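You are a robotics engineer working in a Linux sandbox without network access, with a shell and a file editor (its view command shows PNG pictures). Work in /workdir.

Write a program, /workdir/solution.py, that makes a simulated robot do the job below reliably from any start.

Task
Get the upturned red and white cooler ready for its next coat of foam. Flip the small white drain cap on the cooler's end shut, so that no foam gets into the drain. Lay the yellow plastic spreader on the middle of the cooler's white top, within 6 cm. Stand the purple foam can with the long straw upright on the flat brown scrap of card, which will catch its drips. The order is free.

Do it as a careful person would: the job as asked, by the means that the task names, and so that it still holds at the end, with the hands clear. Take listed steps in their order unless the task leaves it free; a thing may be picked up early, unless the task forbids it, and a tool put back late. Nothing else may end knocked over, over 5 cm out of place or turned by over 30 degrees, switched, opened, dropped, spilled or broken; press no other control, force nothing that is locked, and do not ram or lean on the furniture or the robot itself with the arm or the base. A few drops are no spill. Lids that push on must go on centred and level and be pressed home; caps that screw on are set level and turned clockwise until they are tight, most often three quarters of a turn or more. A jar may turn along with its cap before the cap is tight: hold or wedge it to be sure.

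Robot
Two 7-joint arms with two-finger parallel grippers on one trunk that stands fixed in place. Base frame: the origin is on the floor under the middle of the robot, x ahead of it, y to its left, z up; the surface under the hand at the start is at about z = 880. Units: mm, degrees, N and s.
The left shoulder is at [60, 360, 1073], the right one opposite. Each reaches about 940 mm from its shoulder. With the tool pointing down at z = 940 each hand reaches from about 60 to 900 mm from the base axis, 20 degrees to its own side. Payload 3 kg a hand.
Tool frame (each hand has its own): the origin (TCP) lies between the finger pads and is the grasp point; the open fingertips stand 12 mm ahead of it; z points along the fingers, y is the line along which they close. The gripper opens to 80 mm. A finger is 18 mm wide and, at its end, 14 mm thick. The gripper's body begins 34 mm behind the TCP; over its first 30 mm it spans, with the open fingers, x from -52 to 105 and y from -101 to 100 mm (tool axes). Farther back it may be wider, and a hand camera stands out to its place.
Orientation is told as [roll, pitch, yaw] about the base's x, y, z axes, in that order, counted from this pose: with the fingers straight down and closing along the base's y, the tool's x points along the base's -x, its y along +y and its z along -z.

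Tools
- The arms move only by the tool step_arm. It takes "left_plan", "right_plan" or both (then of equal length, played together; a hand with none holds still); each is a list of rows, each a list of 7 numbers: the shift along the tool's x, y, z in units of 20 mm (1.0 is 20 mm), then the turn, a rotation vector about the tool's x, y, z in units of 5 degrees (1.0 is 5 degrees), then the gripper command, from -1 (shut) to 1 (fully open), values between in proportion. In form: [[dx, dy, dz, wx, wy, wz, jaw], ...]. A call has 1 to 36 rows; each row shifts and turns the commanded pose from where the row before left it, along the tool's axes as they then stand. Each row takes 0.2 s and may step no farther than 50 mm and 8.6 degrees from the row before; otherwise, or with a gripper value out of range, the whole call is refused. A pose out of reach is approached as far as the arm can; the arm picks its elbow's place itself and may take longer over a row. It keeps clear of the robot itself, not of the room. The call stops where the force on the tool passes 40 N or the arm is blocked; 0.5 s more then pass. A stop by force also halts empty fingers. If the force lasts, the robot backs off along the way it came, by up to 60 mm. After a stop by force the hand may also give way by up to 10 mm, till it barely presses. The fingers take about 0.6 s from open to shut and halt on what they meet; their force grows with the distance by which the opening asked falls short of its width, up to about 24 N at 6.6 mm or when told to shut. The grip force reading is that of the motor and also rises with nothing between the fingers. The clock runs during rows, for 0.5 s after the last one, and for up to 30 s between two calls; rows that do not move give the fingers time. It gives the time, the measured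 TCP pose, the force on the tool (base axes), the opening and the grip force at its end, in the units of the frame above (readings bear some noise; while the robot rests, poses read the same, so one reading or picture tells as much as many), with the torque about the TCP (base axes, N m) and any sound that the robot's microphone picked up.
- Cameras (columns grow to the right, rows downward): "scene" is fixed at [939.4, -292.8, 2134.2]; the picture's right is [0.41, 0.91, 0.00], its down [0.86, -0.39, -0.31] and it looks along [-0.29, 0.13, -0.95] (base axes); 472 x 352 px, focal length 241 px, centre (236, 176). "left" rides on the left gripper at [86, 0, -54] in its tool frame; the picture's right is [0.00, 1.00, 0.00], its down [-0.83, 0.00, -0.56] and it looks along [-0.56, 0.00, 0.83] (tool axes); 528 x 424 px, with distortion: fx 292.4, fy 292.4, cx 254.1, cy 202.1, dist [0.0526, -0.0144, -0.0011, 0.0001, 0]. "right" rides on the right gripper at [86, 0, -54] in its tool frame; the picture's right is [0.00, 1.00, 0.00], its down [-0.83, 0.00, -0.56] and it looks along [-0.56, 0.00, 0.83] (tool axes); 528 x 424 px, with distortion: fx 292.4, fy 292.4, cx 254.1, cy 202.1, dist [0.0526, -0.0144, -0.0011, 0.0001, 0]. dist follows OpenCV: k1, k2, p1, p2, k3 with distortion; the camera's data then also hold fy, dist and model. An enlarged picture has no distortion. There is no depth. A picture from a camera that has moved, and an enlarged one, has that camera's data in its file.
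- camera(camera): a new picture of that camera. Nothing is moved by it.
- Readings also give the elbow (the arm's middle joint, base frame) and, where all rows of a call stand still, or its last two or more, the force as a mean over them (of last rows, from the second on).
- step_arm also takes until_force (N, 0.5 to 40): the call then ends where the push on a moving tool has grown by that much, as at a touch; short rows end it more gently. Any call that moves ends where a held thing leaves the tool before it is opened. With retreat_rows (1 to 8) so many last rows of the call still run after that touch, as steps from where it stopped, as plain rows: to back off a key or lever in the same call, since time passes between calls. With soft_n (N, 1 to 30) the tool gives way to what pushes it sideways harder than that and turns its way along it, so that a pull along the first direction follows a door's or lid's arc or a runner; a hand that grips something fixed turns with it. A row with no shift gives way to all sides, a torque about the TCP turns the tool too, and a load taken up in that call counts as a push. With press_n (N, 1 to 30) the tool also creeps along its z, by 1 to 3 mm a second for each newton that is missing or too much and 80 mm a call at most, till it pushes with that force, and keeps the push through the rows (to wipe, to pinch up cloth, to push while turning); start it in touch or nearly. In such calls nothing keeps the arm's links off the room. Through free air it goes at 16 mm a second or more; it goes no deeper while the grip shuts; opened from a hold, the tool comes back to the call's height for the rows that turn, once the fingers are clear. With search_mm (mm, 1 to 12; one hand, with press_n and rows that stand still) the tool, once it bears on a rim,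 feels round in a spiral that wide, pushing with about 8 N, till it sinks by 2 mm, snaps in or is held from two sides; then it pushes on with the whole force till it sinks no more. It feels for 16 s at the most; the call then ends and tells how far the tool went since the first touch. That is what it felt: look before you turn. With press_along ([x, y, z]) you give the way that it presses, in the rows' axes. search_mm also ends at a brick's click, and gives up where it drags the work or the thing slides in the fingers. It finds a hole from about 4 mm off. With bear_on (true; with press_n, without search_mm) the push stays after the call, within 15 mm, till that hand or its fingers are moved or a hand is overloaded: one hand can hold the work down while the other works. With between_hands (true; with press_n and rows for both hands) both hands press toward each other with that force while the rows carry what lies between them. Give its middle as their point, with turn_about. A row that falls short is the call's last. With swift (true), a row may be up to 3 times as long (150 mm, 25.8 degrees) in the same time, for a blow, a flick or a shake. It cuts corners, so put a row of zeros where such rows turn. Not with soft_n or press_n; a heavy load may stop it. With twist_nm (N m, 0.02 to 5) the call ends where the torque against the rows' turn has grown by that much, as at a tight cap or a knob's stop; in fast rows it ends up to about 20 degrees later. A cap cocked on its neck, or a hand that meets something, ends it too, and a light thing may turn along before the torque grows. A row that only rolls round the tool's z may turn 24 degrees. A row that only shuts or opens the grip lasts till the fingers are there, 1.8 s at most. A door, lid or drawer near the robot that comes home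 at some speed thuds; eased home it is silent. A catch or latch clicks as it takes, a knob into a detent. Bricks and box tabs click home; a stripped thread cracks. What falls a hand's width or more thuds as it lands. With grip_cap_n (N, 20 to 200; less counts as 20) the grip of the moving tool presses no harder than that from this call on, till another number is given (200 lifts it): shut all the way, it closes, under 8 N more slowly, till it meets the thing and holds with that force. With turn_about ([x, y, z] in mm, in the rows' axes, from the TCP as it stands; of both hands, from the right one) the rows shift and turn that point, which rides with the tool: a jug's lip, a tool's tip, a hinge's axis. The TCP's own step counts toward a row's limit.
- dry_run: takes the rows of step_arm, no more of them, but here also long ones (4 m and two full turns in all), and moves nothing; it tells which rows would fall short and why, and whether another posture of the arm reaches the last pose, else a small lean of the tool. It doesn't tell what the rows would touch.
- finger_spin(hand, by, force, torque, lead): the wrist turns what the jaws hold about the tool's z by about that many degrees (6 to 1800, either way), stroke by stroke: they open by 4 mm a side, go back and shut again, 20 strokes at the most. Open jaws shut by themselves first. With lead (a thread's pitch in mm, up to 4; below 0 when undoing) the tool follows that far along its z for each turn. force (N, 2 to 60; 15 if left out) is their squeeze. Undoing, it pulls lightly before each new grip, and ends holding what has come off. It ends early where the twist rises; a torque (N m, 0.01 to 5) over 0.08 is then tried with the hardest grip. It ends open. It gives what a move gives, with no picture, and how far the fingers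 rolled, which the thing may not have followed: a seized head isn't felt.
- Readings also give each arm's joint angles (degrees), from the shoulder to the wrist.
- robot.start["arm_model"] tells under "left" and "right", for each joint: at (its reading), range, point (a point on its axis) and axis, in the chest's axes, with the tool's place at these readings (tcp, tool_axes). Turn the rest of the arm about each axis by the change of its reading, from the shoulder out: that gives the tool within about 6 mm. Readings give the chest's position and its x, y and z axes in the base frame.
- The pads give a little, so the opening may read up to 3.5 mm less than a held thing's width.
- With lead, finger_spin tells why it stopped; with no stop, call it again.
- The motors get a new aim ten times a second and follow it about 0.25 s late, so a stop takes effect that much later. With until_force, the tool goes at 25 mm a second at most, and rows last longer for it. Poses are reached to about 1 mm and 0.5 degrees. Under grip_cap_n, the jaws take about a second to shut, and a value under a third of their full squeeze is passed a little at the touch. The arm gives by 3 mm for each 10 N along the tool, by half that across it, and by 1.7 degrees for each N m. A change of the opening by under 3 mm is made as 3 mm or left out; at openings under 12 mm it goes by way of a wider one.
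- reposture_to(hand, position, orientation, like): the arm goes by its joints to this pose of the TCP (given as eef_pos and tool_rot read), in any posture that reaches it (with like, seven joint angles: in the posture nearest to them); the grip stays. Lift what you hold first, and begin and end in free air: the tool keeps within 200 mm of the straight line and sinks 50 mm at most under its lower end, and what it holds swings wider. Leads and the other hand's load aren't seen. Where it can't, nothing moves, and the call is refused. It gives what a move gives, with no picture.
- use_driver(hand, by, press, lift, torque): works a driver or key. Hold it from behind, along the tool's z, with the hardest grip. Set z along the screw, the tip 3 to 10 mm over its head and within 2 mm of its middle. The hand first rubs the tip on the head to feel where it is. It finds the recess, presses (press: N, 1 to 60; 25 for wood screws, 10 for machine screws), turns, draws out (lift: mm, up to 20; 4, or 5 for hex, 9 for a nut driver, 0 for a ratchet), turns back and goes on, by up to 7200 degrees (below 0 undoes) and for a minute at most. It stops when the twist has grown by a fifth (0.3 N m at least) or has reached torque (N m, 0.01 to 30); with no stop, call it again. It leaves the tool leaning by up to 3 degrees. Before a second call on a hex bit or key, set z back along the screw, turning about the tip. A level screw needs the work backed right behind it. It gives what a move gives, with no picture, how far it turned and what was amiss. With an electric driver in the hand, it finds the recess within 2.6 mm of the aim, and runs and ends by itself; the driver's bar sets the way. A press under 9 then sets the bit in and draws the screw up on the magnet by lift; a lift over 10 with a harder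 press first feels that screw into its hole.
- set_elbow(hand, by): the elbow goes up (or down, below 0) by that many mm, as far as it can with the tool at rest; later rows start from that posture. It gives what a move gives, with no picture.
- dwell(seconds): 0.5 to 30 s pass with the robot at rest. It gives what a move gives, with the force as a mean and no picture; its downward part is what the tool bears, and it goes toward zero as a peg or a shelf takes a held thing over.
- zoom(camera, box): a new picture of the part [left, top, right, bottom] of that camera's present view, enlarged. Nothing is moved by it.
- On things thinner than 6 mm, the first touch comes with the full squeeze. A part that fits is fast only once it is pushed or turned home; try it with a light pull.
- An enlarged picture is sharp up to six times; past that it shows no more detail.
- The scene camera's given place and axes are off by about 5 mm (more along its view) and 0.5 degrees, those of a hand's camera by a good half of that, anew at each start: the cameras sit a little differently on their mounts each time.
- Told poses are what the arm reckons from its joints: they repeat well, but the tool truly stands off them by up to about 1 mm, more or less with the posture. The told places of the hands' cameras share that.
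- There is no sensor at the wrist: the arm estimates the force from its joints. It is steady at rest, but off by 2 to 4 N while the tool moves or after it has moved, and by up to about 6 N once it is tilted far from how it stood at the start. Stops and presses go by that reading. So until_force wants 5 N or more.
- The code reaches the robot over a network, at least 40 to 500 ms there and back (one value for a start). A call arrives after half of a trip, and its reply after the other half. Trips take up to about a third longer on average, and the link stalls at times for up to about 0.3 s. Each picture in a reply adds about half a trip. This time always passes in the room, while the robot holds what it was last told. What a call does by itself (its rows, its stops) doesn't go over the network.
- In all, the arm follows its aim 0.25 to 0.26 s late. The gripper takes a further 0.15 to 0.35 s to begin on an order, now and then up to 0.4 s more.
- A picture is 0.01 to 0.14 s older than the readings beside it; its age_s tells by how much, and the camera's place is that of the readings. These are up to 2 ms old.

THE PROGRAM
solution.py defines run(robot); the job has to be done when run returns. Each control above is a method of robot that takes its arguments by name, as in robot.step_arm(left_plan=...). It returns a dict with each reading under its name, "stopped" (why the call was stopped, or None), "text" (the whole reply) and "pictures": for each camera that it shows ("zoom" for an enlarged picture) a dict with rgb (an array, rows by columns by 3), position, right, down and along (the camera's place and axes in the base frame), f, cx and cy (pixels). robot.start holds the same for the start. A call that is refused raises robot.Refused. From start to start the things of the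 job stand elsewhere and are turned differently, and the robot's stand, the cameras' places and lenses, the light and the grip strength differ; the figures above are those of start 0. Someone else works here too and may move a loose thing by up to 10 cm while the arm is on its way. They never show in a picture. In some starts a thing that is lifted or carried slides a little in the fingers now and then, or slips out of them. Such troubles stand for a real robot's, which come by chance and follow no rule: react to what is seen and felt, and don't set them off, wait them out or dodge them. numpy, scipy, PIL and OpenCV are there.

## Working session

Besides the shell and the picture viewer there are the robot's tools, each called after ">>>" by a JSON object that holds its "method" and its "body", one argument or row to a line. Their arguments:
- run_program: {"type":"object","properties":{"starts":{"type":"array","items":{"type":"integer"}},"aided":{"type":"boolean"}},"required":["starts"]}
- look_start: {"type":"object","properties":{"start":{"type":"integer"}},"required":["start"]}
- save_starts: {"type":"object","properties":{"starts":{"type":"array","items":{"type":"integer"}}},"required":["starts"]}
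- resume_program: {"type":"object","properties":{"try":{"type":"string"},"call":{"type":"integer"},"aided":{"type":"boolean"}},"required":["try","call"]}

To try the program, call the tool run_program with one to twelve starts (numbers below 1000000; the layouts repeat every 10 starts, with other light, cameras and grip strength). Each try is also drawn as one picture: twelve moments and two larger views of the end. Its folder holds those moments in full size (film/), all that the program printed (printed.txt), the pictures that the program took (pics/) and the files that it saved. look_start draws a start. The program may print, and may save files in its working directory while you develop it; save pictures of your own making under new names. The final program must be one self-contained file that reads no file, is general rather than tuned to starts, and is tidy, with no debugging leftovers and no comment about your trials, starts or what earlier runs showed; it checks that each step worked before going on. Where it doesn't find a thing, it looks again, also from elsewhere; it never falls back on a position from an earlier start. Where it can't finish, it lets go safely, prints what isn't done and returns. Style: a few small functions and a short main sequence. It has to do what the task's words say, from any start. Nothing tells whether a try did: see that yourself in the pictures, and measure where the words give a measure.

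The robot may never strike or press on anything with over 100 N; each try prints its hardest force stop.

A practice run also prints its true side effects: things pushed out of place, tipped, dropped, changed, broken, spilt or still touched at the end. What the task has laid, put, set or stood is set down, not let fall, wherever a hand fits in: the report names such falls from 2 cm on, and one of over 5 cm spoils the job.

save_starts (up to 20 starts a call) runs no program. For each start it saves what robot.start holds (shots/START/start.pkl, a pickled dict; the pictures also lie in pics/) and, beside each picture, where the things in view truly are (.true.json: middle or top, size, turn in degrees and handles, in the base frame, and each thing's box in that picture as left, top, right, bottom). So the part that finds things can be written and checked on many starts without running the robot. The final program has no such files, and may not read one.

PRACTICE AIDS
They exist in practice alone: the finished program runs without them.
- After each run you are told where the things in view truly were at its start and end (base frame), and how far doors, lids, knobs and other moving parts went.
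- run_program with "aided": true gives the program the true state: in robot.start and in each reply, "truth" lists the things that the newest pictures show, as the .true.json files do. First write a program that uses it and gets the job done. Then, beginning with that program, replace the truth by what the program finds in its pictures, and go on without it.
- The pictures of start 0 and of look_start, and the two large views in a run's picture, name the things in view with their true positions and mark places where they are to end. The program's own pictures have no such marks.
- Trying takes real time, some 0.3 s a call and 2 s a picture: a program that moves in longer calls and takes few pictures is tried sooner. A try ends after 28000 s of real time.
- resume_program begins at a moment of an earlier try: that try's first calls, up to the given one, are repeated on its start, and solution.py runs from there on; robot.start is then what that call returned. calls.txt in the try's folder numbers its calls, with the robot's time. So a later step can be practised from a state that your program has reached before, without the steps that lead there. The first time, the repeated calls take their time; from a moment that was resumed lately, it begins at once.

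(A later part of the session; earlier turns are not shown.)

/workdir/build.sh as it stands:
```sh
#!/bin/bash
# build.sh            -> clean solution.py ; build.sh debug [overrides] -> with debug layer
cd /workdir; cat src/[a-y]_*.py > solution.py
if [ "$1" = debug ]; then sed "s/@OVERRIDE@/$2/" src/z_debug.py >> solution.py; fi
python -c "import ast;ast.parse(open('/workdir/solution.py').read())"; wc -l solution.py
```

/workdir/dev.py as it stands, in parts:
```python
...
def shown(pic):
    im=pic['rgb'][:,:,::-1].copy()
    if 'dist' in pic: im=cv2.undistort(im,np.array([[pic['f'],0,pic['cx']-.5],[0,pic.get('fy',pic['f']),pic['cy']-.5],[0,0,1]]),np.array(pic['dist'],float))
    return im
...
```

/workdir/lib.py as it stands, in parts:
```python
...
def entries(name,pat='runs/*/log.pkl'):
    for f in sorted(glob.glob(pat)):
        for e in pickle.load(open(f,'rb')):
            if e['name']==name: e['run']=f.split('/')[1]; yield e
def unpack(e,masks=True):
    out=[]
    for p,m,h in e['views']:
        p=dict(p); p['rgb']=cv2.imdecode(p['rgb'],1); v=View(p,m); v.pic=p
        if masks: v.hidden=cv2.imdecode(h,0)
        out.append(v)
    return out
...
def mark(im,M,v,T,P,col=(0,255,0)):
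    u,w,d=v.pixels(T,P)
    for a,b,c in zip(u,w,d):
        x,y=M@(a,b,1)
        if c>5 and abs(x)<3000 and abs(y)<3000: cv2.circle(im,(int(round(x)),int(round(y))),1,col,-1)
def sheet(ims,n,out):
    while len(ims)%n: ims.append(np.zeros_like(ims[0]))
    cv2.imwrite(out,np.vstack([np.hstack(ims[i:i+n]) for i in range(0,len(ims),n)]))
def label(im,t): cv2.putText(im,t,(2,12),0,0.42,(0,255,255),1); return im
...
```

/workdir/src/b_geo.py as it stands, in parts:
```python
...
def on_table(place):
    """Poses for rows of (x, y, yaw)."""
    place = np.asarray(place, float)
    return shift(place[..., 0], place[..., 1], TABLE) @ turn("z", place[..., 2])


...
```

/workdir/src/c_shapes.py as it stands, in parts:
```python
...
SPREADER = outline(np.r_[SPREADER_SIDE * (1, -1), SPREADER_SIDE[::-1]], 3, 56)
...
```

```bash
cd /workdir; cat solution.py | sed -n 700,961p; cat src/z_debug.py
```

```text
def spot_can(job, arms=None):
    """Look for the can with both hands, or with the given ones near its last place."""
    views = {arm: arm.view() for arm in job.arms}
    area = (job.can, (130, 130)) if arms else work_area(job)
    place, fit = find_can([views[arm] for arm in arms or job.arms], *area)
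    yaw, straw_fit = find_straw(views.values(), place)
    if job.can is not None and np.linalg.norm(place - job.can[:2]) < 12 and (arms or straw_fit < 0.5):
        yaw, straw_fit = job.can[2], 1.0
    found = fit > 0.35 and straw_fit >= 0.5
    if found:
        job.can = np.r_[place, yaw]
    return found


def spot_card(job):
    """Look for the card; less of it needs to show where it was last seen, as the can may stand on it."""
    views = table_views(job, job.arms)
    place, fit = find_card(views, *work_area(job))
    found = fit > 0.33
    if not found and job.card is not None:
        place, fit = find_card(views, job.card, (10, 10))
        found = fit > 0.15
    if found:
        job.card = place
    return found


def spot_spreader(job, arms=None):
    """Look for the spreader on the table and on the cooler, or with the given hands near its last place."""
    areas = {COOLER_HEIGHT: (job.cooler, (240, 300)), 0: work_area(job)}
    for height, area in ({job.spreader_height: (job.spreader, (130, 130))} if arms else areas).items():
        views = [arm.view() for arm in arms or job.arms] if height else table_views(job, arms or job.arms)
        place, fit = find_spreader(views, *area, height)
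        if fit > 0.45:
            job.spreader, job.spreader_height = place, height
            return True
    return False


# ---------------------------------------------------------------- handling

def close_in(job, arm, route, options, spot):
    """Go along the first two legs of a route, looking after each move and following the thing if it has moved."""
    stage = 1
    for _ in range(8):
        legs = route(options)
        job.check(arm, legs[stage:])
        arm.move(legs[stage].poses[0], step=25)
        if not (spot(job, [arm]) or spot(job, job.arms)):
            raise Trouble("it is out of sight")
        legs = route(options)
        goal = legs[stage].poses[0]
        if np.linalg.norm((goal - arm.pose)[:3, 3]) < 6 and np.linalg.norm(twist(goal, arm.pose)) < 0.1:
            if stage == 2:
                return [leg.poses[0] for leg in legs[3:]]
            stage = 2
    raise Trouble("it keeps moving")


def touch_down(arm, pose):
    """Lower the hand till it, or what it holds, bears on something; that is expected at this pose's height."""
    for over, step in ((7, 2), (-8, 1), (-8, 1)):
        if arm.pose[2, 3] > pose[2, 3] + 3:
            arm.move(shift(z=pose[2, 3] + over - arm.pose[2, 3]) @ arm.pose, step=step, until_force=6)


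def transfer(arm, width, take, lifted, over, put, step):
    """Grip a thing of this width, carry it and set it down; where that is barred, it is put back."""
    def holds():
        return abs(arm.width - width) < 10

    arm.grip(0)
    try:
        for pose in (lifted, over):
            if not holds():
                raise Trouble("it isn't in the fingers")
            arm.move(pose, step=step)
        touch_down(arm, put)
    except Trouble:
        if holds():
            arm.move(lifted, step=step)
            touch_down(arm, take)
        raise
    finally:
        arm.grip(80)


# ---------------------------------------------------------------- the three steps

def cap_is_shut(job):
    for _ in range(3):
        target, yaw = job.drain[:3, 3], job.cooler[2]
        views = [job.look_at(target, (yaw, elevation, 190), spread).view()
                 for elevation, spread in ((30, (20, 10, 20)), (82, (40, 6, 20)))]
        drain, angle, fit = find_drain(views, job.drain)
        if fit > 0.45:
            job.drain, job.cap_angle = drain, angle
            return angle < 6
        job.cooler = find_cooler([arm.view() for arm in job.arms] + views[:1], job.cooler)[0]
        job.drain = on_table(job.cooler) @ DRAIN
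    raise Trouble("the drain wasn't found")


def shut_cap(job):
    """Sweep the cap round its hinge with the edge of the shut fingers."""
    arc = carry(turn("z", -np.linspace(135, 8, 68)), [(-7, -26, 0)])[:, 0]
    path = np.r_[[(-80, 42, 50), (-70, 42, 0), (-12, 42, 0)], arc, arc[-1] + [(5, 0, 0), (-60, 0, 0), (-60, 0, 50)]]

    def route(options, path=path[[0, 2, 20, 40, -4, -1]]):
        pitch, yaw = options.T
        hand = turn("z", job.cooler[2] + yaw) @ turn("y", -pitch) @ DOWN @ shift(9, 14, -12)
        return [Leg(shift(*place) @ hand, job.fixtures(drain=index == 0), 0 if index else 80)
                for index, place in enumerate(carry(job.drain, path))]

    arm, options = job.begin(route, (56, 0), (12, 20))
    _, ready, beside, *sweep, pressed, clear, above = (leg.poses[0] for leg in route(options, path))
    arm.grip(0)
    try:
        arm.move(ready, beside, step=15)
        arm.move(sweep[0], step=2, until_force=18)
        arm.move(*sweep[1:], step=2.5, until_force=18)
        if "click" not in arm.reply["text"]:
            arm.move(pressed, step=0.5, until_force=7)
    finally:
        arm.move(clear, above, step=15)
        arm.grip(80)


def spreader_is_laid(job):
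    if not spot_spreader(job):
        in_front = carry(on_table(job.cooler), [(-300, -40, 0)])[0]
        seek(job, spot_spreader, "spreader", in_front if job.spreader is None else job.spreader)
    return job.spreader_height > 0 and np.linalg.norm(job.spreader[:2] - job.cooler[:2]) < 45


def fingertips_down(tilt):
    """Hand poses, tilted in the plane of the fingers, whose fingertips just reach the origin's height."""
    return shift(z=12 * np.cos(np.radians(tilt)) + 9 * np.abs(np.sin(np.radians(tilt)))) @ DOWN @ turn("y", tilt)


def draw_out_spreader(job):
    """Slide the spreader away from the cooler's wall under the shut fingertips."""
    away = shift(*-65 * on_table(job.cooler)[:3, 0])

    def route(options):
        along, yaw, tilt = options.T
        place = on_table(job.spreader) @ shift(along, 0, 8) @ turn("z", job.cooler[2] - job.spreader[2] + yaw)
        press = place @ fingertips_down(tilt)
        path = (shift(z=380) @ press, shift(z=30) @ press, press, away @ press, shift(z=380) @ away @ press)
        return [Leg(poses, job.fixtures(), 0 if index else 80, lands=index > 0) for index, poses in enumerate(path)]

    arm, options = job.begin(route, (-15, 0, -10), (45, 40, 15))
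    _, above, press, *_ = (leg.poses[0] for leg in route(options))
    arm.grip(0)
    try:
        arm.move(above, step=25)
        touch_down(arm, press)
        arm.move(away @ arm.pose, step=4, press_n=6)
    finally:
        arm.move(shift(z=TABLE + 390 - arm.pose[2, 3]) @ arm.pose)
        arm.grip(80)


def lay_spreader(job):
    """Take the spreader by the neck of its handle from above, and lay it on the middle of the cooler."""
    def route(options):
        along, across, tilt, flip, yaw, short = options.T
        hold = shift(along) @ turn("z", 180 * (flip > 0)) @ fingertips_down(tilt)
        take = shift(z=job.spreader_height) @ on_table(job.spreader) @ shift(y=across) @ hold
        put = shift(job.cooler[0] - short, job.cooler[1], TABLE + COOLER_HEIGHT) @ turn("z", yaw) @ hold
        rise = COOLER_HEIGHT + 35 - job.spreader_height
        path = [(shift(z=max(rise + 30, 160)) @ take, 80), (shift(z=150) @ take, 80), (shift(z=30) @ take, 80), (take, 80),
                (shift(z=rise) @ take, 30), (shift(z=30) @ put, 30), (put, 30), (put @ shift(z=-90), 80)]
        return [Leg(poses, job.fixtures(), width, lands=index > 0) for index, (poses, width) in enumerate(path)]

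    try:
        arm, options = job.begin(route, (-5, 0, 8, 0, 0, 12), (6, 14, 35, 1, 180, 16))
    except Trouble:
        if job.spreader_height or job.cooler_gap(np.array([(*job.spreader[:2], TABLE, 0)])) > 120:
            raise
        return draw_out_spreader(job)
    try:
        take, lifted, over, put, _ = close_in(job, arm, route, options, spot_spreader)
        touch_down(arm, take)
        transfer(arm, 27, take, lifted, over, put, step=25)
    finally:
        if arm.pose[2, 3] < TABLE + COOLER_HEIGHT:
            arm.move(shift(z=TABLE + 390 - arm.pose[2, 3]) @ arm.pose)
        else:
            arm.move(arm.pose @ shift(z=-90))


def can_is_on_card(job):
    seek(job, spot_can, "can", job.can)
    if not spot_card(job):
        seek(job, spot_card, "card", job.can if job.card is None else job.card)
    offset = np.linalg.inv(on_table(job.card)) @ on_table(job.can)
    return abs(offset[0, 3]) < 25 and abs(offset[1, 3]) < 14


def stand_can(job):
    """Take the can from the side with a level hand, and stand it on the middle of the card."""
    def route(options):
        azimuth, back, swing = options.T
        hold = turn("y", 90) @ turn("z", 180) @ shift(z=-5)
        take = shift(*job.can[:2], TABLE + 150) @ turn("z", azimuth) @ hold
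        put = shift(*job.card[:2], TABLE + 153) @ turn("z", azimuth + swing) @ hold
        load = placed(np.linalg.inv(take) @ on_table(job.can), CAN)
        whole, head, free = (job.fixtures(can=parts) for parts in (CAN, CAN_HEAD, CAN[:0]))
        behind = shift(z=-back)
        return [Leg(shift(z=260) @ take @ behind @ turn("y", -30), whole), Leg(take @ behind, whole),
                Leg(take @ shift(z=-50), whole), Leg(take, head), Leg(shift(z=32) @ take, free, 66, load),
                Leg(shift(z=29) @ put, free, 66, load), Leg(put, free, 80, load),
                Leg(put @ behind, free), Leg(shift(z=260) @ put @ behind @ turn("y", -30), free)]

    arm, options = job.begin(route, (20, 115, 0), (130, 35, 120))
    spot_can(job, job.arms)
    try:
        take, lifted, over, put, *_ = close_in(job, arm, route, options, spot_can)
        arm.move(take, step=12)
        transfer(arm, 64, take, lifted, over, put, step=7)
        job.can = np.r_[job.card[:2], job.can[2] + options[0, 2]]
    finally:
        back = arm.pose @ shift(z=-options[0, 1])
        arm.move(back, step=15)
        arm.move(shift(z=260) @ back @ turn("y", -30))


# ---------------------------------------------------------------- the job

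CAP_STEP = "shut the drain cap", cap_is_shut, shut_cap
SPREADER_STEP = "lay the spreader on the cooler", spreader_is_laid, lay_spreader
CAN_STEP = "stand the can on the card", can_is_on_card, stand_can


def see_to(job, name, is_done, do):
    """Do a step till the pictures show that it is done; False if that never comes."""
    for attempts_left in range(7, -1, -1):
        try:
            if is_done(job):
                return True
            if attempts_left:
                do(job)
        except (Trouble, job.robot.Refused) as trouble:
            print(f"Trying to {name}: {trouble}")
    return False


def run(robot):
    job = Job(robot)
    try:
        see_cooler(job)
        seek(job, spot_can, "can", (job.cooler[0] - 280, 370))
    except (Trouble, robot.Refused) as trouble:
        print(f"Nothing is done: {trouble}")
        return
    # The spreader lies loose while the can is moved, so it is checked once more at the end.
    done = {step[0]: see_to(job, *step) for step in (CAP_STEP, SPREADER_STEP, CAN_STEP, SPREADER_STEP)}
    undone = [name for name in done if not done[name]]
    print("Not done: " + "; ".join(undone) if undone else "All done.")


# ================================================================ DEBUG
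import pickle, time, traceback
np.set_printoptions(suppress=True, precision=1, linewidth=200)
OVERRIDE = set("@OVERRIDE@".split(","))
TRUTH, LOG, T0 = {}, [], time.time()
NOW = {"t": 0, "n": 0}
wrap = lambda a, m=360: (a + m / 2) % m - m / 2
OUT = __import__("sys").stdout if __import__("sys").argv[0].endswith("fake.py") else open("log.txt", "w")
def say(*a): print(f"[{NOW['n']:3d} {NOW['t']:6.1f}]", *a, flush=True, file=OUT)
def note(reply):
    NOW["t"] = reply.get("t", NOW["t"])
    tr = reply.get("truth") or []
    for t in (tr if isinstance(tr, list) else tr["things"]):
        old = TRUTH.get(t["name"])
        if t["name"] in ("drain cap", "plastic spreader", "steel-belted cooler", "expanding foam can", "scrap card") and old and (np.abs(np.subtract(old["centre"], t["centre"])).max() > 1.5 or old.get("now") != t.get("now")):
            say("   TRUTH", t["name"], old["centre"], "->", t["centre"], t.get("yaw"), t.get("tilt"), t.get("now"))
        TRUTH[t["name"]] = t
class Spy:
    def __init__(s, r): s.r, s.start, s.Refused = r, r.start, r.Refused; note(r.start)
    def __getattr__(s, name):
        def call(**kw):
            NOW["n"] += 1
            try: reply = getattr(s.r, name)(**kw)
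            except s.Refused as e: say("REFUSED", name, str(e)[:200]); raise
            note(reply)
            if name in ("step_arm", "reposture_to"):
                h = kw.get("hand") or ("left" if "left_plan" in kw else "right")
                heard = [l for l in reply["text"].split("\n") if l.startswith("heard")]
                more = f"dq {np.abs(np.subtract(kw['like'], reply[h + '_joint angles'])).max():.0f}" if name == "reposture_to" else f"rows {len(kw[h + '_plan'])}"
                say(name[:4], h[0], reply[h + "_eef_pos"], "F", reply[h + "_ft_force"], "w", reply[h + "_width"], more, (reply["stopped"] or "")[:70], *heard)
            return reply
        return call
_vinit = View.__init__
def vinit(s, picture, mount_error=0.0):
    _vinit(s, picture, mount_error); s.raw = (dict(picture), mount_error)
View.__init__ = vinit
def pack(v):
    p = dict(v.raw[0]); p["rgb"] = cv2.imencode(".png", np.asarray(p["rgb"], np.uint8))[1]
    return p, v.raw[1], cv2.imencode(".png", v.hidden)[1]
def wrapped(name, thing, conv):
    f = globals()[name]
    def g(views, *a):
        views = list(views); t0 = time.time(); out = f(views, *a); t = TRUTH.get(thing)
        LOG.append(dict(name=name, views=[pack(v) for v in views], args=a, out=out, truth=dict(TRUTH), n=NOW["n"]))
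        want = conv(t, *a) if t else None
        if name == "find_drain":
            say(name, out[0][:3, 3], round(out[1], 1), f"fit {out[2]:.2f}", "err", want and ((np.linalg.inv(want[0]) @ out[0])[:3, 3], round(out[1] - want[1], 1)))
        else:
            err = None
            if want:
                err = np.atleast_1d(out[0] - want[0]).astype(float)
                if len(err) != 2: err[-1] = wrap(err[-1], 180 if name == "find_card" else 360)
            say(name, len(views), np.array(out[0]), f"fit {out[1]:.2f}", "err", err, f"{time.time() - t0:.1f}s")
        return want if want and name[5:] in OVERRIDE else out
    globals()[name] = g
wrapped("find_cooler", "steel-belted cooler", lambda t, *a: (np.r_[np.add(t["centre"][:2], (1, -4)), t["yaw"] - 90], 1.0))
wrapped("find_drain", "drain cap", lambda t, near: (shift(*(t["pivot"] - near[:3, 3])) @ near, t["now"], 1.0))
wrapped("find_spreader", "plastic spreader", lambda t, c, s, h=0: (np.r_[t["centre"][:2], t["yaw"]], float(abs(t["centre"][2] - TABLE - h) < 30)))
wrapped("find_card", "scrap card", lambda t, *a: (np.r_[t["centre"][:2], t["yaw"]], 1.0))
wrapped("find_can", "expanding foam can", lambda t, *a: (np.array(t["centre"][:2]), 1.0))
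wrapped("find_straw", "expanding foam can", lambda t, *a: (t["yaw"] + 180, 1.0))
_best = Job.best
def best(s, arm, route, ideal, spread, count):
    t0 = time.time(); r = _best(s, arm, route, ideal, spread, count)
    room = r and s.rate(arm, route(r[0]), r[1][None], -99)[1]
    say("plan", route.__qualname__.split(".<")[0], arm.side, *(r or ["NONE"]), "room", room, f"{time.time() - t0:.1f}s")
    return r
Job.best = best
_run = run
_trouble = Trouble.__init__
def trouble(s, *a): say("TROUBLE", *a); _trouble(s, *a)
Trouble.__init__ = trouble
def run(robot):
    try: _run(Spy(robot))
    except Exception: traceback.print_exc(file=__import__("sys").stdout)
    finally:
        say("real", round(time.time() - T0))
        if LOG: pickle.dump(LOG, open("log.pkl", "wb"))
```

```bash
cd /workdir; ./build.sh debug ""; cat fake.py | head -80
```

```text
1040 solution.py
"""kinematic stand-in for the robot, for testing the planning offline"""
import sys,pickle,numpy as np,io,contextlib
src=''.join(open(f).read() for f in sorted(__import__('glob').glob('/workdir/src/*_*.py'))).replace('@OVERRIDE@','')
exec(compile(src,'sol','exec'))
from dev import start_truth
class Fake:
    class Refused(Exception): pass
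    def __init__(s,n,jit=0,seed=0):
        s.start=pickle.load(open(f'/workdir/shots/{n}/start.pkl','rb')); tr=start_truth(n); r=np.random.default_rng(seed)
        s.m={h:ArmModel(s.start,h) for h in('left','right')}; s.q={h:np.array(s.start[h+'_joint angles']) for h in s.m}; s.w={h:80. for h in s.m}
        g=lambda k,o=0:np.r_[tr[k]['centre'][:2],tr[k]['yaw']+o].astype(float)
        s.cooler=g('steel-belted cooler',-90)+(1,-4,0); s.P=dict(spreader=g('plastic spreader'),can=g('expanding foam can',180),card=g('scrap card'))
        room=Room(); room.cooler=s.cooler
        while jit:
            P={k:v+np.r_[r.uniform(-jit,jit,2),r.uniform(-180,180)] for k,v in s.P.items()}
            pts=dict(spreader=carry(on_table(P['spreader']),SPREADER[0]),card=carry(on_table(P['card']),CARD[0]),can=carry(on_table(P['can']),circle(33,100)[0]))
            ok=all(v[:,0].min()>s.cooler[0]-355 and room.cooler_gap(np.c_[v,np.zeros(len(v))])>(4 if k!='can' else 35) for k,v in pts.items())
            if ok and np.linalg.norm((P['can']-P['card'])[:2])>100 and room.cooler_gap(placed(on_table(P['card']),CAN_BODY))>10 and room.cooler_gap(placed(on_table(P['can']),CAN))>10: s.P=P;break
        s.cap=132.; s.top=False; s.held=None; s.calls=0
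    def T(s,h): return s.m[h].frames(s.q[h][None])[0][0]
    def reply(s,stopped=None):
        d=dict(stopped=stopped,text='',pictures=s.start['pictures'],t=0); s.calls+=1
        for h in s.m:
            T=s.T(h); d[h+'_eef_pos']=T[:3,3].round(1).tolist(); d[h+'_tool_rot']=Rotation.from_matrix((T@DOWN)[:3,:3]).as_euler('xyz',degrees=True).tolist()
            d[h+'_joint angles']=s.q[h].tolist(); d[h+'_width']=s.w[h]; d[h+'_ft_force']=[0,0,0]
        return d
    def camera(s,camera): return s.reply()
    def reposture_to(s,hand,position,orientation,like): s.q[hand]=np.array(like); return s.reply()
    def step_arm(s,left_plan=None,right_plan=None,until_force=None,**k):
        h='left' if left_plan else 'right'; T=s.T(h)
        for r in left_plan or right_plan:
            D=shift(*np.array(r[:3])*20); D[:3,:3]=Rotation.from_rotvec(np.array(r[3:6])*5,degrees=True).as_matrix(); T=T@D
            assert np.linalg.norm(r[:3])<=2.5 and np.linalg.norm(r[3:6])*5<=8.6
            q,miss=s.m[h].solve(T[None],s.q[h][None],4); s.q[h]=q[0]
            w=(r[6]+1)*40
            if 'press_n' in k: s.P['spreader'][:2]+=(T@D-T)[:2,3]
            if w<5 and s.w[h]>70:
                for k,wd in(('spreader',27),('can',64)):
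                    L=on_table(s.P[k])
                    if np.linalg.norm((T-L)[:2,3])<50 and T[2,3]<1080: s.held=(k,np.linalg.inv(T)@L,wd)
            if w>40 and s.held:
                L=T@s.held[1]; s.P[s.held[0]]=np.r_[L[:2,3],np.degrees(np.arctan2(L[1,0],L[0,0]))]; s.top|=s.held[0]=='spreader' and L[2,3]>1100; s.held=None
            s.w[h]=s.held[2] if s.held else w
            if until_force and w<5 and not s.held: s.cap=0.
            if until_force and (T[2,3]<(893 if w>5 else 901) or s.held and (T@s.held[1])[2,3]<(883 if s.held[0]=='can' else 1194)): return s.reply('touch')
        return s.reply()
def trial(n,jit=0,seed=0):
    f=Fake(n,jit,seed); G=globals()
    G['find_cooler']=lambda *a:(f.cooler,1); G['find_mount_error']=lambda *a:np.zeros(3)
    G['find_drain']=lambda v,near:(on_table(f.cooler)@DRAIN,f.cap,1)
    G['find_spreader']=lambda v,c,s,h=0:(f.P['spreader'],float((h>0)==f.top))
    G['find_card']=lambda *a:(f.P['card'],1); G['find_can']=lambda *a:(f.P['can'][:2],1); G['find_straw']=lambda *a:(f.P['can'][2],1)
    print('=====',n,seed,f.cooler,f.P); run(f)
if __name__=='__main__':
    jit=int(sys.argv[1])
    for a in sys.argv[2:]: trial(int(a)%10,jit,int(a))
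```

>>> {"method": "run_program", "body": {
  "starts": [113,114,115,116]
}}

```text
start 113: the program ran to its end; ended at 182 s after 93 calls; force stops 0; side effects: none; picture: runs/011_start113/film.png
truly, at the start (base frame, mm): drain cap middle [512.0, 234.0, 1132.0], turned to 132.0 degrees (shut 0.0, open 140.0); plastic spreader middle [474.0, -145.0, 884.0], turned -46.0 degrees; steel-belted cooler middle [769.0, 35.0, 1052.0], turned 106.0 degrees; expanding foam can middle [451.0, 404.0, 987.0], turned 73.0 degrees; scrap card middle [491.0, 221.0, 881.0], turned -67.0 degrees; straw tip middle [425.0, 317.0, 1218.0], slid to 0.0 (shut 0.0, open 8.0); foam trigger middle [446.0, 387.0, 1133.0], slid to -0.0 (shut 0.0, open 4.0)
truly, at the end (base frame, mm): drain cap middle [526.0, 214.0, 1130.0], turned to -0.0 degrees (shut 0.0, open 140.0); plastic spreader middle [738.0, 25.0, 1198.0], turned 31.0 degrees; steel-belted cooler middle [769.0, 35.0, 1052.0], turned 106.0 degrees; expanding foam can middle [493.0, 223.0, 989.0], turned 47.0 degrees; scrap card middle [491.0, 221.0, 881.0], turned -67.0 degrees; straw tip middle [432.0, 156.0, 1221.0], slid to 0.0 (shut 0.0, open 8.0); foam trigger middle [481.0, 210.0, 1135.0], slid to -0.0 (shut 0.0, open 4.0)
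truly, parts that move: drain cap turns from 0 (shut) to 140 (open) degrees: 132 at the start, -0 to 132 on the way, -0 at the end; straw tip slides from 0 (shut) to 8 (open) mm: 0 at the start, 0 to 0 on the way, 0 at the end; foam trigger slides from 0 (shut) to 4 (open) mm: -0 at the start, -0 to -0 on the way, -0 at the end; drain end carrying handle turns from 0 (shut) to 168 (open) degrees: -0 at the start, -0 to -0 on the way, -0 at the end; cooler lid turns from 0 (shut) to 100 (open) degrees: -0 at the start, -0 to -0 on the way, -0 at the end
All done.

start 114: the program ran to its end; ended at 264 s after 149 calls; force stops 0; side effects: none; picture: runs/011_start114/film.png
truly, at the start (base frame, mm): drain cap middle [512.0, 34.0, 1132.0], turned to 132.0 degrees (shut 0.0, open 140.0); plastic spreader middle [481.0, -207.0, 884.0], turned -92.0 degrees; steel-belted cooler middle [769.0, -165.0, 1052.0], turned 106.0 degrees; expanding foam can middle [523.0, 316.0, 987.0], turned -34.0 degrees; scrap card middle [544.0, 155.0, 881.0], turned 172.0 degrees; straw tip middle [448.0, 366.0, 1218.0], slid to 0.0 (shut 0.0, open 8.0); foam trigger middle [508.0, 326.0, 1133.0], slid to -0.0 (shut 0.0, open 4.0)
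truly, at the end (base frame, mm): drain cap middle [526.0, 14.0, 1130.0], turned to -0.0 degrees (shut 0.0, open 140.0); plastic spreader middle [753.0, -165.0, 1198.0], turned 10.0 degrees; steel-belted cooler middle [769.0, -164.0, 1052.0], turned 106.0 degrees; expanding foam can middle [545.0, 151.0, 989.0], turned -70.0 degrees; scrap card middle [544.0, 155.0, 881.0], turned 172.0 degrees; lid middle [490.0, 620.0, 953.0], turned 90.0 degrees
truly, parts that move: drain cap turns from 0 (shut) to 140 (open) degrees: 132 at the start, -0 to 132 on the way, -0 at the end; straw tip slides from 0 (shut) to 8 (open) mm: 0 at the start, 0 to 0 on the way, 0 at the end; foam trigger slides from 0 (shut) to 4 (open) mm: -0 at the start, -0 to -0 on the way, -0 at the end; drain end carrying handle turns from 0 (shut) to 168 (open) degrees: -0 at the start, -0 to -0 on the way, -0 at the end; cooler lid turns from 0 (shut) to 100 (open) degrees: -0 at the start, -0 to -0 on the way, -0 at the end; cleaner spray bottle trigger turns from 0 (shut) to 20 (open) degrees: -0 at the start, -0 to -0 on the way, -0 at the end; plain end carrying handle turns from 0 (shut) to 168 (open) degrees: -0 at the start, -0 to -0 on the way, -0 at the end
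Trying to lay the spreader on the cooler: it is out of sight
Trying to lay the spreader on the cooler: it is out of sight
Trying to lay the spreader on the cooler: the way isn't free
All done.

start 115: the program ran to its end; ended at 170 s after 90 calls; force stops 0; side effects: none; picture: runs/011_start115/film.png
truly, at the start (base frame, mm): drain cap middle [362.0, 85.0, 1132.0], turned to 132.0 degrees (shut 0.0, open 140.0); plastic spreader middle [342.0, -131.0, 884.0], turned -53.0 degrees; steel-belted cooler middle [619.0, -114.0, 1052.0], turned 106.0 degrees; expanding foam can middle [384.0, 352.0, 987.0], turned 157.0 degrees; scrap card middle [382.0, 233.0, 881.0], turned 150.0 degrees; straw tip middle [467.0, 317.0, 1218.0], slid to 0.0 (shut 0.0, open 8.0); foam trigger middle [401.0, 345.0, 1133.0], slid to -0.0 (shut 0.0, open 4.0)
truly, at the end (base frame, mm): drain cap middle [378.0, 66.0, 1130.0], turned to -0.0 degrees (shut 0.0, open 140.0); plastic spreader middle [612.0, -114.0, 1198.0], turned 38.0 degrees; steel-belted cooler middle [620.0, -113.0, 1052.0], turned 106.0 degrees; expanding foam can middle [383.0, 227.0, 989.0], turned 132.0 degrees; scrap card middle [382.0, 233.0, 881.0], turned 150.0 degrees; cleaner spray bottle trigger middle [360.0, 791.0, 1060.0], turned to -0.0 degrees (shut 0.0, open 20.0); lid middle [340.0, 670.0, 953.0], turned 90.0 degrees
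truly, parts that move: drain cap turns from 0 (shut) to 140 (open) degrees: 132 at the start, -0 to 132 on the way, -0 at the end; straw tip slides from 0 (shut) to 8 (open) mm: 0 at the start, 0 to 0 on the way, 0 at the end; foam trigger slides from 0 (shut) to 4 (open) mm: -0 at the start, -0 to -0 on the way, -0 at the end; cleaner spray bottle trigger turns from 0 (shut) to 20 (open) degrees: -0 at the start, -0 to -0 on the way, -0 at the end; drain end carrying handle turns from 0 (shut) to 168 (open) degrees: -0 at the start, -0 to -0 on the way, -0 at the end; cooler lid turns from 0 (shut) to 100 (open) degrees: -0 at the start, -0 to -0 on the way, -0 at the end
All done.

start 116: the program ran to its end; ended at 169 s after 95 calls; force stops 0; side effects: none; picture: runs/011_start116/film.png
truly, at the start (base frame, mm): drain cap middle [412.0, 134.0, 1132.0], turned to 132.0 degrees (shut 0.0, open 140.0); plastic spreader middle [378.0, -237.0, 884.0], turned -37.0 degrees; steel-belted cooler middle [669.0, -65.0, 1052.0], turned 106.0 degrees; expanding foam can middle [388.0, 377.0, 987.0], turned -113.0 degrees; scrap card middle [384.0, 217.0, 881.0], turned 110.0 degrees; straw tip middle [424.0, 460.0, 1218.0], slid to 0.0 (shut 0.0, open 8.0); foam trigger middle [395.0, 394.0, 1133.0], slid to -0.0 (shut 0.0, open 4.0)
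truly, at the end (base frame, mm): drain cap middle [427.0, 116.0, 1130.0], turned to -0.0 degrees (shut 0.0, open 140.0); plastic spreader middle [648.0, -65.0, 1198.0], turned -82.0 degrees; steel-belted cooler middle [670.0, -64.0, 1052.0], turned 106.0 degrees; expanding foam can middle [390.0, 218.0, 989.0], turned -136.0 degrees; scrap card middle [384.0, 217.0, 881.0], turned 110.0 degrees; straw tip middle [455.0, 281.0, 1221.0], slid to 0.0 (shut 0.0, open 8.0); foam trigger middle [403.0, 231.0, 1135.0], slid to -0.0 (shut 0.0, open 4.0)
truly, parts that move: drain cap turns from 0 (shut) to 140 (open) degrees: 132 at the start, -0 to 132 on the way, -0 at the end; straw tip slides from 0 (shut) to 8 (open) mm: 0 at the start, 0 to 0 on the way, 0 at the end; foam trigger slides from 0 (shut) to 4 (open) mm: -0 at the start, -0 to -0 on the way, -0 at the end; cleaner spray bottle trigger turns from 0 (shut) to 20 (open) degrees: -0 at the start, -0 to -0 on the way, -0 at the end; drain end carrying handle turns from 0 (shut) to 168 (open) degrees: -0 at the start, -0 to -0 on the way, -0 at the end; cooler lid turns from 0 (shut) to 100 (open) degrees: -0 at the start, -0 to -0 on the way, -0 at the end
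All done.
```

```bash
cd /workdir; grep -n -v "^\[.*\] repo" runs/011_start114/log.txt | sed -n 25,150p | cut -c1-190
```

```text
37:[ 33   64.5] find_spreader 2 [ 478.1 -209.6  -92.1] fit 0.70 err None 1.8s
38:[ 33   64.5] plan lay_spreader right [[  -3.2  -11.2  -14.4    0.3 -149.3    7.4]] [ 12.1 -24.5   1.8 115.9  14.6  84.7 -75. ] room [17.7] 9.0s
41:[ 36   77.7] step r [464.7, -206.9, 1043.9] F [-1.9, 0.2, 0.0] w 79.9 rows 10 
42:[ 37   77.7] find_spreader 1 [ 483.5 -201.1  -92.2] fit 0.39 err None 0.2s
43:[ 39   77.7] find_spreader 2 [ 471.7 -191.3  -94.6] fit 0.33 err None 0.2s
44:[ 39   77.7] TROUBLE it is out of sight
45:[ 40   81.2] step r [465.2, -207.3, 1269.5] F [0.5, -1.1, 0.3] w 79.9 rows 7 
46:[ 42   81.2] find_spreader 2 [542.8 128.3 182.1] fit 0.10 err None 0.6s
47:[ 44   81.2] find_spreader 2 [ 471.5 -192.6  -95.2] fit 0.32 err None 1.0s
48:[ 44   81.2] plan Job.look_at right [[ 39.7  46.5 465.1  31.5]] [-18.9 -51.   -0.9 138.2  19.6 100.7 -31.9] room [30.] 0.8s
50:[ 47   85.7] find_spreader 2 [818.9 116.6 134.3] fit 0.00 err None 0.6s
51:[ 49   85.7] find_spreader 2 [ 478.9 -208.1  -92.1] fit 0.72 err None 0.8s
52:[ 49   85.7] plan lay_spreader right [[  -4.1  -12.5  -12.3    0.4 -131.1   21.7]] [ 15.1 -24.    0.4 115.3  11.9  85.1 -73. ] room [17.] 5.0s
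54:[ 51   98.5] step r [467.1, -203.3, 1045.0] F [1.1, -2.7, 3.2] w 79.9 rows 10 
55:[ 52   98.5] find_spreader 1 [ 481.6 -187.1  -91.3] fit 0.44 err None 0.1s
56:[ 54   98.5] find_spreader 2 [ 471.3 -192.8  -95.2] fit 0.33 err None 0.2s
57:[ 54   98.5] TROUBLE it is out of sight
58:[ 55  101.2] step r [467.0, -203.7, 1269.6] F [-0.5, 1.1, 1.7] w 79.9 rows 7 
59:[ 57  101.2] find_spreader 2 [ 543.9  145.2 -177.4] fit 0.11 err None 0.6s
60:[ 59  101.2] find_spreader 2 [ 472.5 -184.5  -93.7] fit 0.31 err None 1.1s
61:[ 59  101.2] plan Job.look_at right [[ 39.4  44.9 480.3  48. ]] [-26.3 -49.1  -3.9 138.3  25.1 106.4 -26.1] room [30.] 1.0s
63:[ 62  105.9] find_spreader 2 [853.6  62.3 -51.5] fit 0.00 err None 0.5s
64:[ 64  105.9] find_spreader 2 [ 478.5 -208.4  -92.2] fit 0.71 err None 1.1s
65:[ 64  105.9] plan lay_spreader right [[ -4.4 -13.6  15.1   0.3 -25.1  10.8]] [-10.1 -20.3  30.2 106.9  -4.1  96.1 -69.9] room [11.8] 4.8s
67:[ 66  118.3] step r [466.1, -202.9, 1044.4] F [-2.1, -1.6, 1.3] w 79.9 rows 10 
68:[ 67  118.3] find_spreader 1 [ 481.3 -204.8  -92.1] fit 0.76 err None 0.1s
69:[ 68  120.3] step r [467.7, -199.3, 922.9] F [-1.9, 1.7, 0.3] w 79.9 rows 5 
70:[ 69  120.3] find_spreader 1 [ 513.4 -164.3  -92.9] fit 0.52 err None 0.2s
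71:[ 69  120.3] TROUBLE the way isn't free
72:[ 70  123.3] step r [465.9, -200.7, 1270.3] F [-0.4, -0.4, -0.9] w 79.9 rows 10 
73:[ 72  123.3] find_spreader 2 [ 522.6 -224.7 -166.3] fit 0.02 err None 0.6s
74:[ 74  123.3] find_spreader 2 [ 515.9 -152.3  -92.8] fit 0.49 err None 0.9s
75:[ 74  123.3] plan lay_spreader right NONE room None 1.8s
76:[ 74  123.3] plan lay_spreader right NONE room None 3.4s
77:[ 74  123.3] plan Job.park right [[ 65.3  41.8 644.8   6.7]] [ -39.8  -19.1   -8.9   94.9    9.2  112.9 -105.2] room [30.] 1.7s
79:[ 75  133.0] plan lay_spreader left NONE room None 0.8s
80:[ 75  133.0] plan lay_spreader left NONE room None 1.5s
81:[ 75  133.0] plan lay_spreader right NONE room None 5.8s
82:[ 75  133.0] TROUBLE neither arm has room for it
83:[ 75  133.0] plan draw_out_spreader right [[ 30.   15.3 -15.7]] [-55.  -43.3  49.6 111.9  42.   86.2 -40.6] room [23.8] 4.1s
86:[ 78  150.0] step r [514.6, -182.6, 1282.2] F [-0.3, -2.7, 1.4] w 0.0 rows 4 
87:[ 79  153.6] step r [515.0, -182.9, 932.0] F [-0.2, -2.3, 2.2] w 0.0 rows 15 
88:[ 80  156.6] step r [515.1, -182.5, 909.4] F [0.4, -1.1, 1.5] w 0.0 rows 12 
89:[ 81  159.8] step r [514.7, -183.3, 898.6] F [-1.9, -0.8, 1.6] w 0.0 rows 16 stopped in row 13 (right hand): the force on the tool changed by as mu
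90:[ 82  163.8] step r [453.4, -200.4, 898.4] F [1.1, -1.9, 11.5] w 0.0 rows 17 
91:[ 83  166.6] step r [451.7, -199.4, 1267.9] F [-0.4, -1.9, -1.1] w 0.0 rows 11 
92:[ 84  168.5] step r [451.8, -199.7, 1267.7] F [-0.6, -1.7, -0.8] w 79.9 rows 4 
93:[ 86  168.5] find_spreader 2 [513.7 -59.5 159.4] fit 0.01 err None 0.4s
94:[ 88  168.5] find_spreader 2 [ 447.9 -161.8  -97.5] fit 0.39 err None 0.7s
95:[ 88  168.5] plan Job.look_at right [[ 39.   45.4 473.   43.9]] [-39.5 -49.6  14.7 136.7  36.7 106.5 -29.6] room [30.] 0.8s
97:[ 91  172.6] find_spreader 2 [852.2  60.1 -54.3] fit 0.00 err None 0.4s
98:[ 93  172.6] find_spreader 2 [ 455.  -178.1  -94.9] fit 0.68 err None 0.6s
99:[ 93  172.6] plan lay_spreader right [[-5.7 -9.5 13.6  0.   8.5 14. ]] [ -5.9 -20.4  29.8 106.7  -2.1  97.4 -63.4] room [22.] 4.3s
101:[ 95  183.1] step r [445.2, -171.7, 1043.6] F [-1.0, 0.0, 1.1] w 79.9 rows 10 
102:[ 96  183.1] find_spreader 1 [ 458.4 -174.5  -93.3] fit 0.69 err None 0.1s
103:[ 97  185.1] step r [449.4, -168.2, 923.9] F [-1.7, -0.8, 1.7] w 79.9 rows 5 
104:[ 98  185.1] find_spreader 1 [ 457.7 -173.7  -94.1] fit 1.00 err None 0.1s
105:[ 99  188.3] step r [449.5, -169.3, 900.7] F [-0.4, -0.1, 1.6] w 79.9 rows 12 
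106:[100  190.8] step r [449.6, -170.2, 893.9] F [-2.5, 0.7, 2.0] w 79.9 rows 15 stopped in row 9 (right hand): the force on the tool changed by as muc
107:[101  193.3] step r [449.6, -170.1, 893.9] F [-2.5, 0.1, 2.1] w 25.9 rows 4 
108:[102  196.7] step r [447.9, -165.5, 1242.6] F [-0.6, 0.2, -1.2] w 25.9 rows 14 
109:[103  201.5] step r [747.5, -165.4, 1237.8] F [-0.9, -1.1, 0.3] w 25.9 rows 21 
110:[104  204.5] step r [747.7, -165.4, 1214.5] F [0.5, -1.1, -0.1] w 25.9 rows 12 
111:[105  207.3] step r [747.0, -165.6, 1208.5] F [-0.7, -1.4, 0.1] w 25.9 rows 15 stopped in row 11 (right hand): the force on the tool changed by as mu
112:[106  209.3] step r [747.8, -165.5, 1208.3] F [0.2, -1.5, 0.3] w 79.9 rows 4 
113:[107  210.5] step r [727.2, -168.6, 1295.5] F [0.4, -1.7, -0.4] w 79.9 rows 3 
114:[109  210.5] find_spreader 2 [ 750.3 -164.7   10.6] fit 1.00 err None 0.3s
115:[109  210.5] plan Job.look_at right [[ 18.9  45.2 468.1  97.9]] [  55.6  -11.6    6.2  133.2  -51.6    0.8 -182.1] room [30.] 0.8s
118:[113  215.6] find_can 2 [520.5 319. ] fit 0.55 err None 0.4s
119:[113  215.6] find_straw 2 145.0 fit 1.42 err None 0.0s
120:[115  215.6] find_card 2 [545.4 155.1 -11.2] fit 0.35 err None 1.1s
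121:[115  215.6] plan stand_can right [[ 32.6 100.6 -36.8]] [  17.2   10.2   48.2   96.4  -64.1   35.8 -110.6] room [20.] 2.7s
124:[119  223.7] find_can 2 [520.5 319.3] fit 0.48 err None 0.2s
125:[119  223.7] find_straw 2 146.0 fit 1.38 err None 0.0s
126:[120  227.4] step r [430.8, 262.9, 1029.9] F [-0.9, -2.2, 2.6] w 79.9 rows 11 
127:[122  227.4] find_can 1 [523.1 317.8] fit 0.47 err None 0.1s
128:[122  227.4] find_straw 2 147.0 fit 0.74 err None 0.0s
129:[123  229.1] step r [477.5, 287.1, 1029.3] F [-0.1, -0.4, 1.9] w 79.9 rows 3 
130:[125  229.1] find_can 1 [521.5 317. ] fit 0.35 err None 0.1s
131:[125  229.1] find_straw 2 146.0 fit 0.76 err None 0.0s
132:[127  229.1] find_can 2 [520.6 319.3] fit 0.52 err None 0.2s
133:[127  229.1] find_straw 2 145.0 fit 0.84 err None 0.0s
134:[128  231.6] step r [515.9, 316.2, 1030.9] F [0.9, -0.2, 1.6] w 79.9 rows 5 
135:[129  233.4] step r [516.2, 316.5, 1030.7] F [2.5, -2.1, 1.6] w 66.1 rows 4 
136:[130  235.0] step r [515.6, 316.6, 1061.8] F [3.1, -1.1, -3.2] w 66.1 rows 5 
137:[131  241.0] step r [541.3, 155.8, 1062.0] F [-1.6, -1.2, -2.6] w 66.1 rows 27 
138:[132  243.8] step r [541.0, 156.3, 1039.9] F [-0.4, -0.4, -1.8] w 66.1 rows 11 
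139:[133  246.5] step r [540.9, 155.2, 1033.7] F [-0.5, -2.1, -1.8] w 66.1 rows 15 stopped in row 11 (right hand): the force on the tool changed by as mu
140:[134  248.2] step r [540.9, 155.2, 1033.7] F [-0.7, -1.6, 1.6] w 79.9 rows 4 
141:[135  250.2] step r [440.0, 162.7, 1033.4] F [0.6, -1.1, 1.1] w 79.9 rows 7 
142:[136  252.4] step r [441.5, 161.6, 1293.7] F [0.8, -1.9, 1.9] w 79.9 rows 8 
143:[136  252.4] plan Job.look_at right [[ 31.4  45.4 474.1 -85. ]] [  2.1 -44.8  58.8 129.3 -13.   59.8 -39.2] room [30.] 0.9s
146:[140  256.3] find_can 2 [543.7 154.3] fit 0.45 err None 0.3s
147:[140  256.3] find_straw 2 111.0 fit 0.49 err None 0.0s
148:[142  256.3] find_card 2 [543.8 158.   -8.5] fit 0.41 err None 1.1s
149:[144  256.3] find_spreader 2 [ 729.2 -137.3   12.5] fit 0.09 err None 0.3s
150:[146  256.3] find_spreader 2 [519.1  38.1 106.4] fit 0.12 err None 0.7s
151:[146  256.3] plan Job.look_at right [[ 30.7  45.  482.6 -56.6]] [-14.9 -25.8  22.9  92.3  -7.8  79.6 -68. ] room [30.] 0.9s
153:[149  263.4] find_spreader 2 [ 751.3 -163.6    9.1] fit 0.52 err None 0.4s
154:[149  263.4] real 227
```

View /workdir/runs/011_start114/film.png

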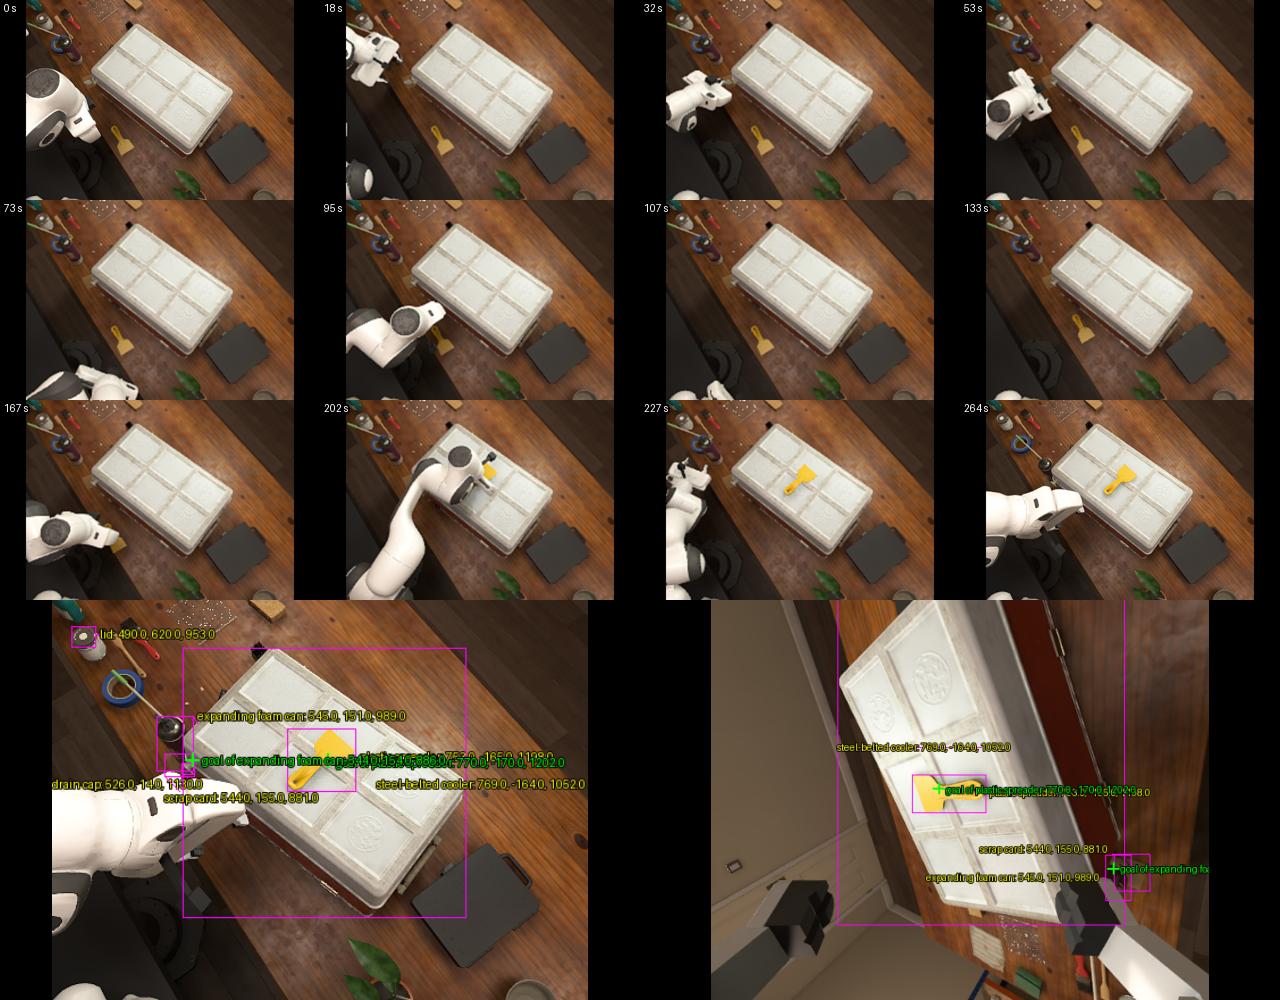

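```bash
cd /workdir; cat lib.py; cat t23.py; ls runs/011_start114/ runs/011_start114/pics | head -80
```

```text
import glob,sys,time
for f in sorted(glob.glob('/workdir/src/[a-y]_*.py')): exec(compile(open(f).read(),f,'exec'))
from dev import *
np.set_printoptions(suppress=True,precision=1,linewidth=200)
wrap=lambda a,m=360:(a+m/2)%m-m/2
def entries(name,pat='runs/*/log.pkl'):
    for f in sorted(glob.glob(pat)):
        for e in pickle.load(open(f,'rb')):
            if e['name']==name: e['run']=f.split('/')[1]; yield e
def unpack(e,masks=True):
    out=[]
    for p,m,h in e['views']:
        p=dict(p); p['rgb']=cv2.imdecode(p['rgb'],1); v=View(p,m); v.pic=p
        if masks: v.hidden=cv2.imdecode(h,0)
        out.append(v)
    return out
def crop(v,P,half,size=200,im=None):
    """enlarged cut round world point P, half = mm"""
    im=shown(v.pic) if im is None else im
    u,w,d=v.pixels(np.eye(4),[P]); r=max(8,half*v.focal/max(d[0],30))
    k=size/2/r; M=np.array([[k,0,size/2-k*u[0]],[0,k,size/2-k*w[0]]],float)
    return cv2.warpAffine(im,M,(size,size),flags=cv2.INTER_CUBIC),M
def mark(im,M,v,T,P,col=(0,255,0)):
    u,w,d=v.pixels(T,P)
    for a,b,c in zip(u,w,d):
        x,y=M@(a,b,1)
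        if c>5 and abs(x)<3000 and abs(y)<3000: cv2.circle(im,(int(round(x)),int(round(y))),1,col,-1)
def sheet(ims,n,out):
    while len(ims)%n: ims.append(np.zeros_like(ims[0]))
    cv2.imwrite(out,np.vstack([np.hstack(ims[i:i+n]) for i in range(0,len(ims),n)]))
def label(im,t): cv2.putText(im,t,(2,12),0,0.42,(0,255,255),1); return im
def room_of(e):
    tr=e['truth']; r=Room()
    t=tr['steel-belted cooler']; r.cooler=np.r_[np.add(t['centre'][:2],(1,-4)),t['yaw']-90]
    g=lambda k,o=0: np.r_[tr[k]['centre'][:2],tr[k]['yaw']+o].astype(float) if k in tr else None
    r.can=g('expanding foam can',180); r.card=g('scrap card'); r.spreader=g('plastic spreader')
    return r
def masked(e,can=True):
    V=unpack(e); r=room_of(e)
    for v in V:
        v.hide(carry(on_table(r.cooler), np.r_[COOLER_TOP[0], COOLER_RIM[0], COOLER_FOOT[0]]))
        if can: v.hide(carry(on_table(r.can), np.r_[circle(CAN_RADIUS + 2, 0)[0], circle(CAN_RADIUS + 2, 205)[0]]))
    return V,r
_search=search
AWAY=[None,50]
def search(score,*a,**k):
    if AWAY[0] is None: return _search(score,*a,**k)
    return _search(lambda p,s: np.where(np.linalg.norm(p[:,:2]-AWAY[0][:2],axis=1)>AWAY[1],score(p,s),-9),*a,**k)
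def false_best(f,true,*a,r=50):
    AWAY[:]=true,r
    try: return f(*a)
    finally: AWAY[0]=None
from lib import *
for e in entries('find_spreader'):
    V=unpack(e); r=room_of(e); z=e['truth']['plastic spreader']['centre'][2]; h=e['args'][2] if len(e['args'])>2 else 0
    if abs(z-880-h)>30: print(e['run'][-3:],e['n'],'other height',f"{e['out'][1]:.2f}"); continue
    each=[find_spreader([v],r.spreader,(28,28),h) for v in V]
    D=lambda p:np.r_[(p-r.spreader)[:2],wrap((p-r.spreader)[2])].round()
    print(e['run'][-3:],e['n'],h,round(V[0].eye[2]-880),D(e['out'][0]),f"{e['out'][1]:.2f}",[f'{D(q)} {g:.2f}' for q,g in each],flush=True)
runs/011_start114/:
calls.txt
film
film.png
log.pkl
log.txt
pics
printed.txt
solution.py

runs/011_start114/pics:
000_left.json
000_left.png
000_right.json
000_right.png
000_scene.json
000_scene.png
005_right.json
005_right.png
006_left.json
006_left.png
009_right.json
009_right.png
013_right.json
013_right.png
029_right.json
029_right.png
031_right.json
031_right.png
032_right.json
032_right.png
033_left.json
033_left.png
034_right.json
034_right.png
036_left.json
036_left.png
040_right.json
040_right.png
041_left.json
041_left.png
042_right.json
042_right.png
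043_left.json
043_left.png
048_right.json
048_right.png
049_right.json
049_right.png
050_left.json
050_left.png
053_right.json
053_right.png
054_left.json
054_left.png
055_right.json
055_right.png
056_left.json
056_left.png
059_right.json
059_right.png
060_left.json
060_left.png
061_right.json
061_right.png
062_left.json
062_left.png
066_right.json
066_right.png
067_right.json
067_right.png
068_left.json
068_left.png
071_right.json
071_right.png
072_left.json
072_left.png
073_right.json
073_right.png
074_left.json
```

```bash
cd /workdir; cat > t30.py <<'E'
from lib import *
ims=[]
for e in entries('find_spreader','runs/011_start114/log.pkl'):
    if e['n'] in (37,44,52,67,69,88):
        v=unpack(e)[0]; im=shown(v.pic).copy()
        im[v.hidden>0]=(im[v.hidden>0]*0.5+(60,0,0)).astype(np.uint8)
        mark(im,np.eye(3)[:2],v,on_table(e['out'][0]),SPREADER[0])
        ims.append(label(im,f"{e['n']} {e['out'][1]:.2f}"))
sheet(ims,3,'view/a.png')
E
python t30.py
```

```text
(no output)
```

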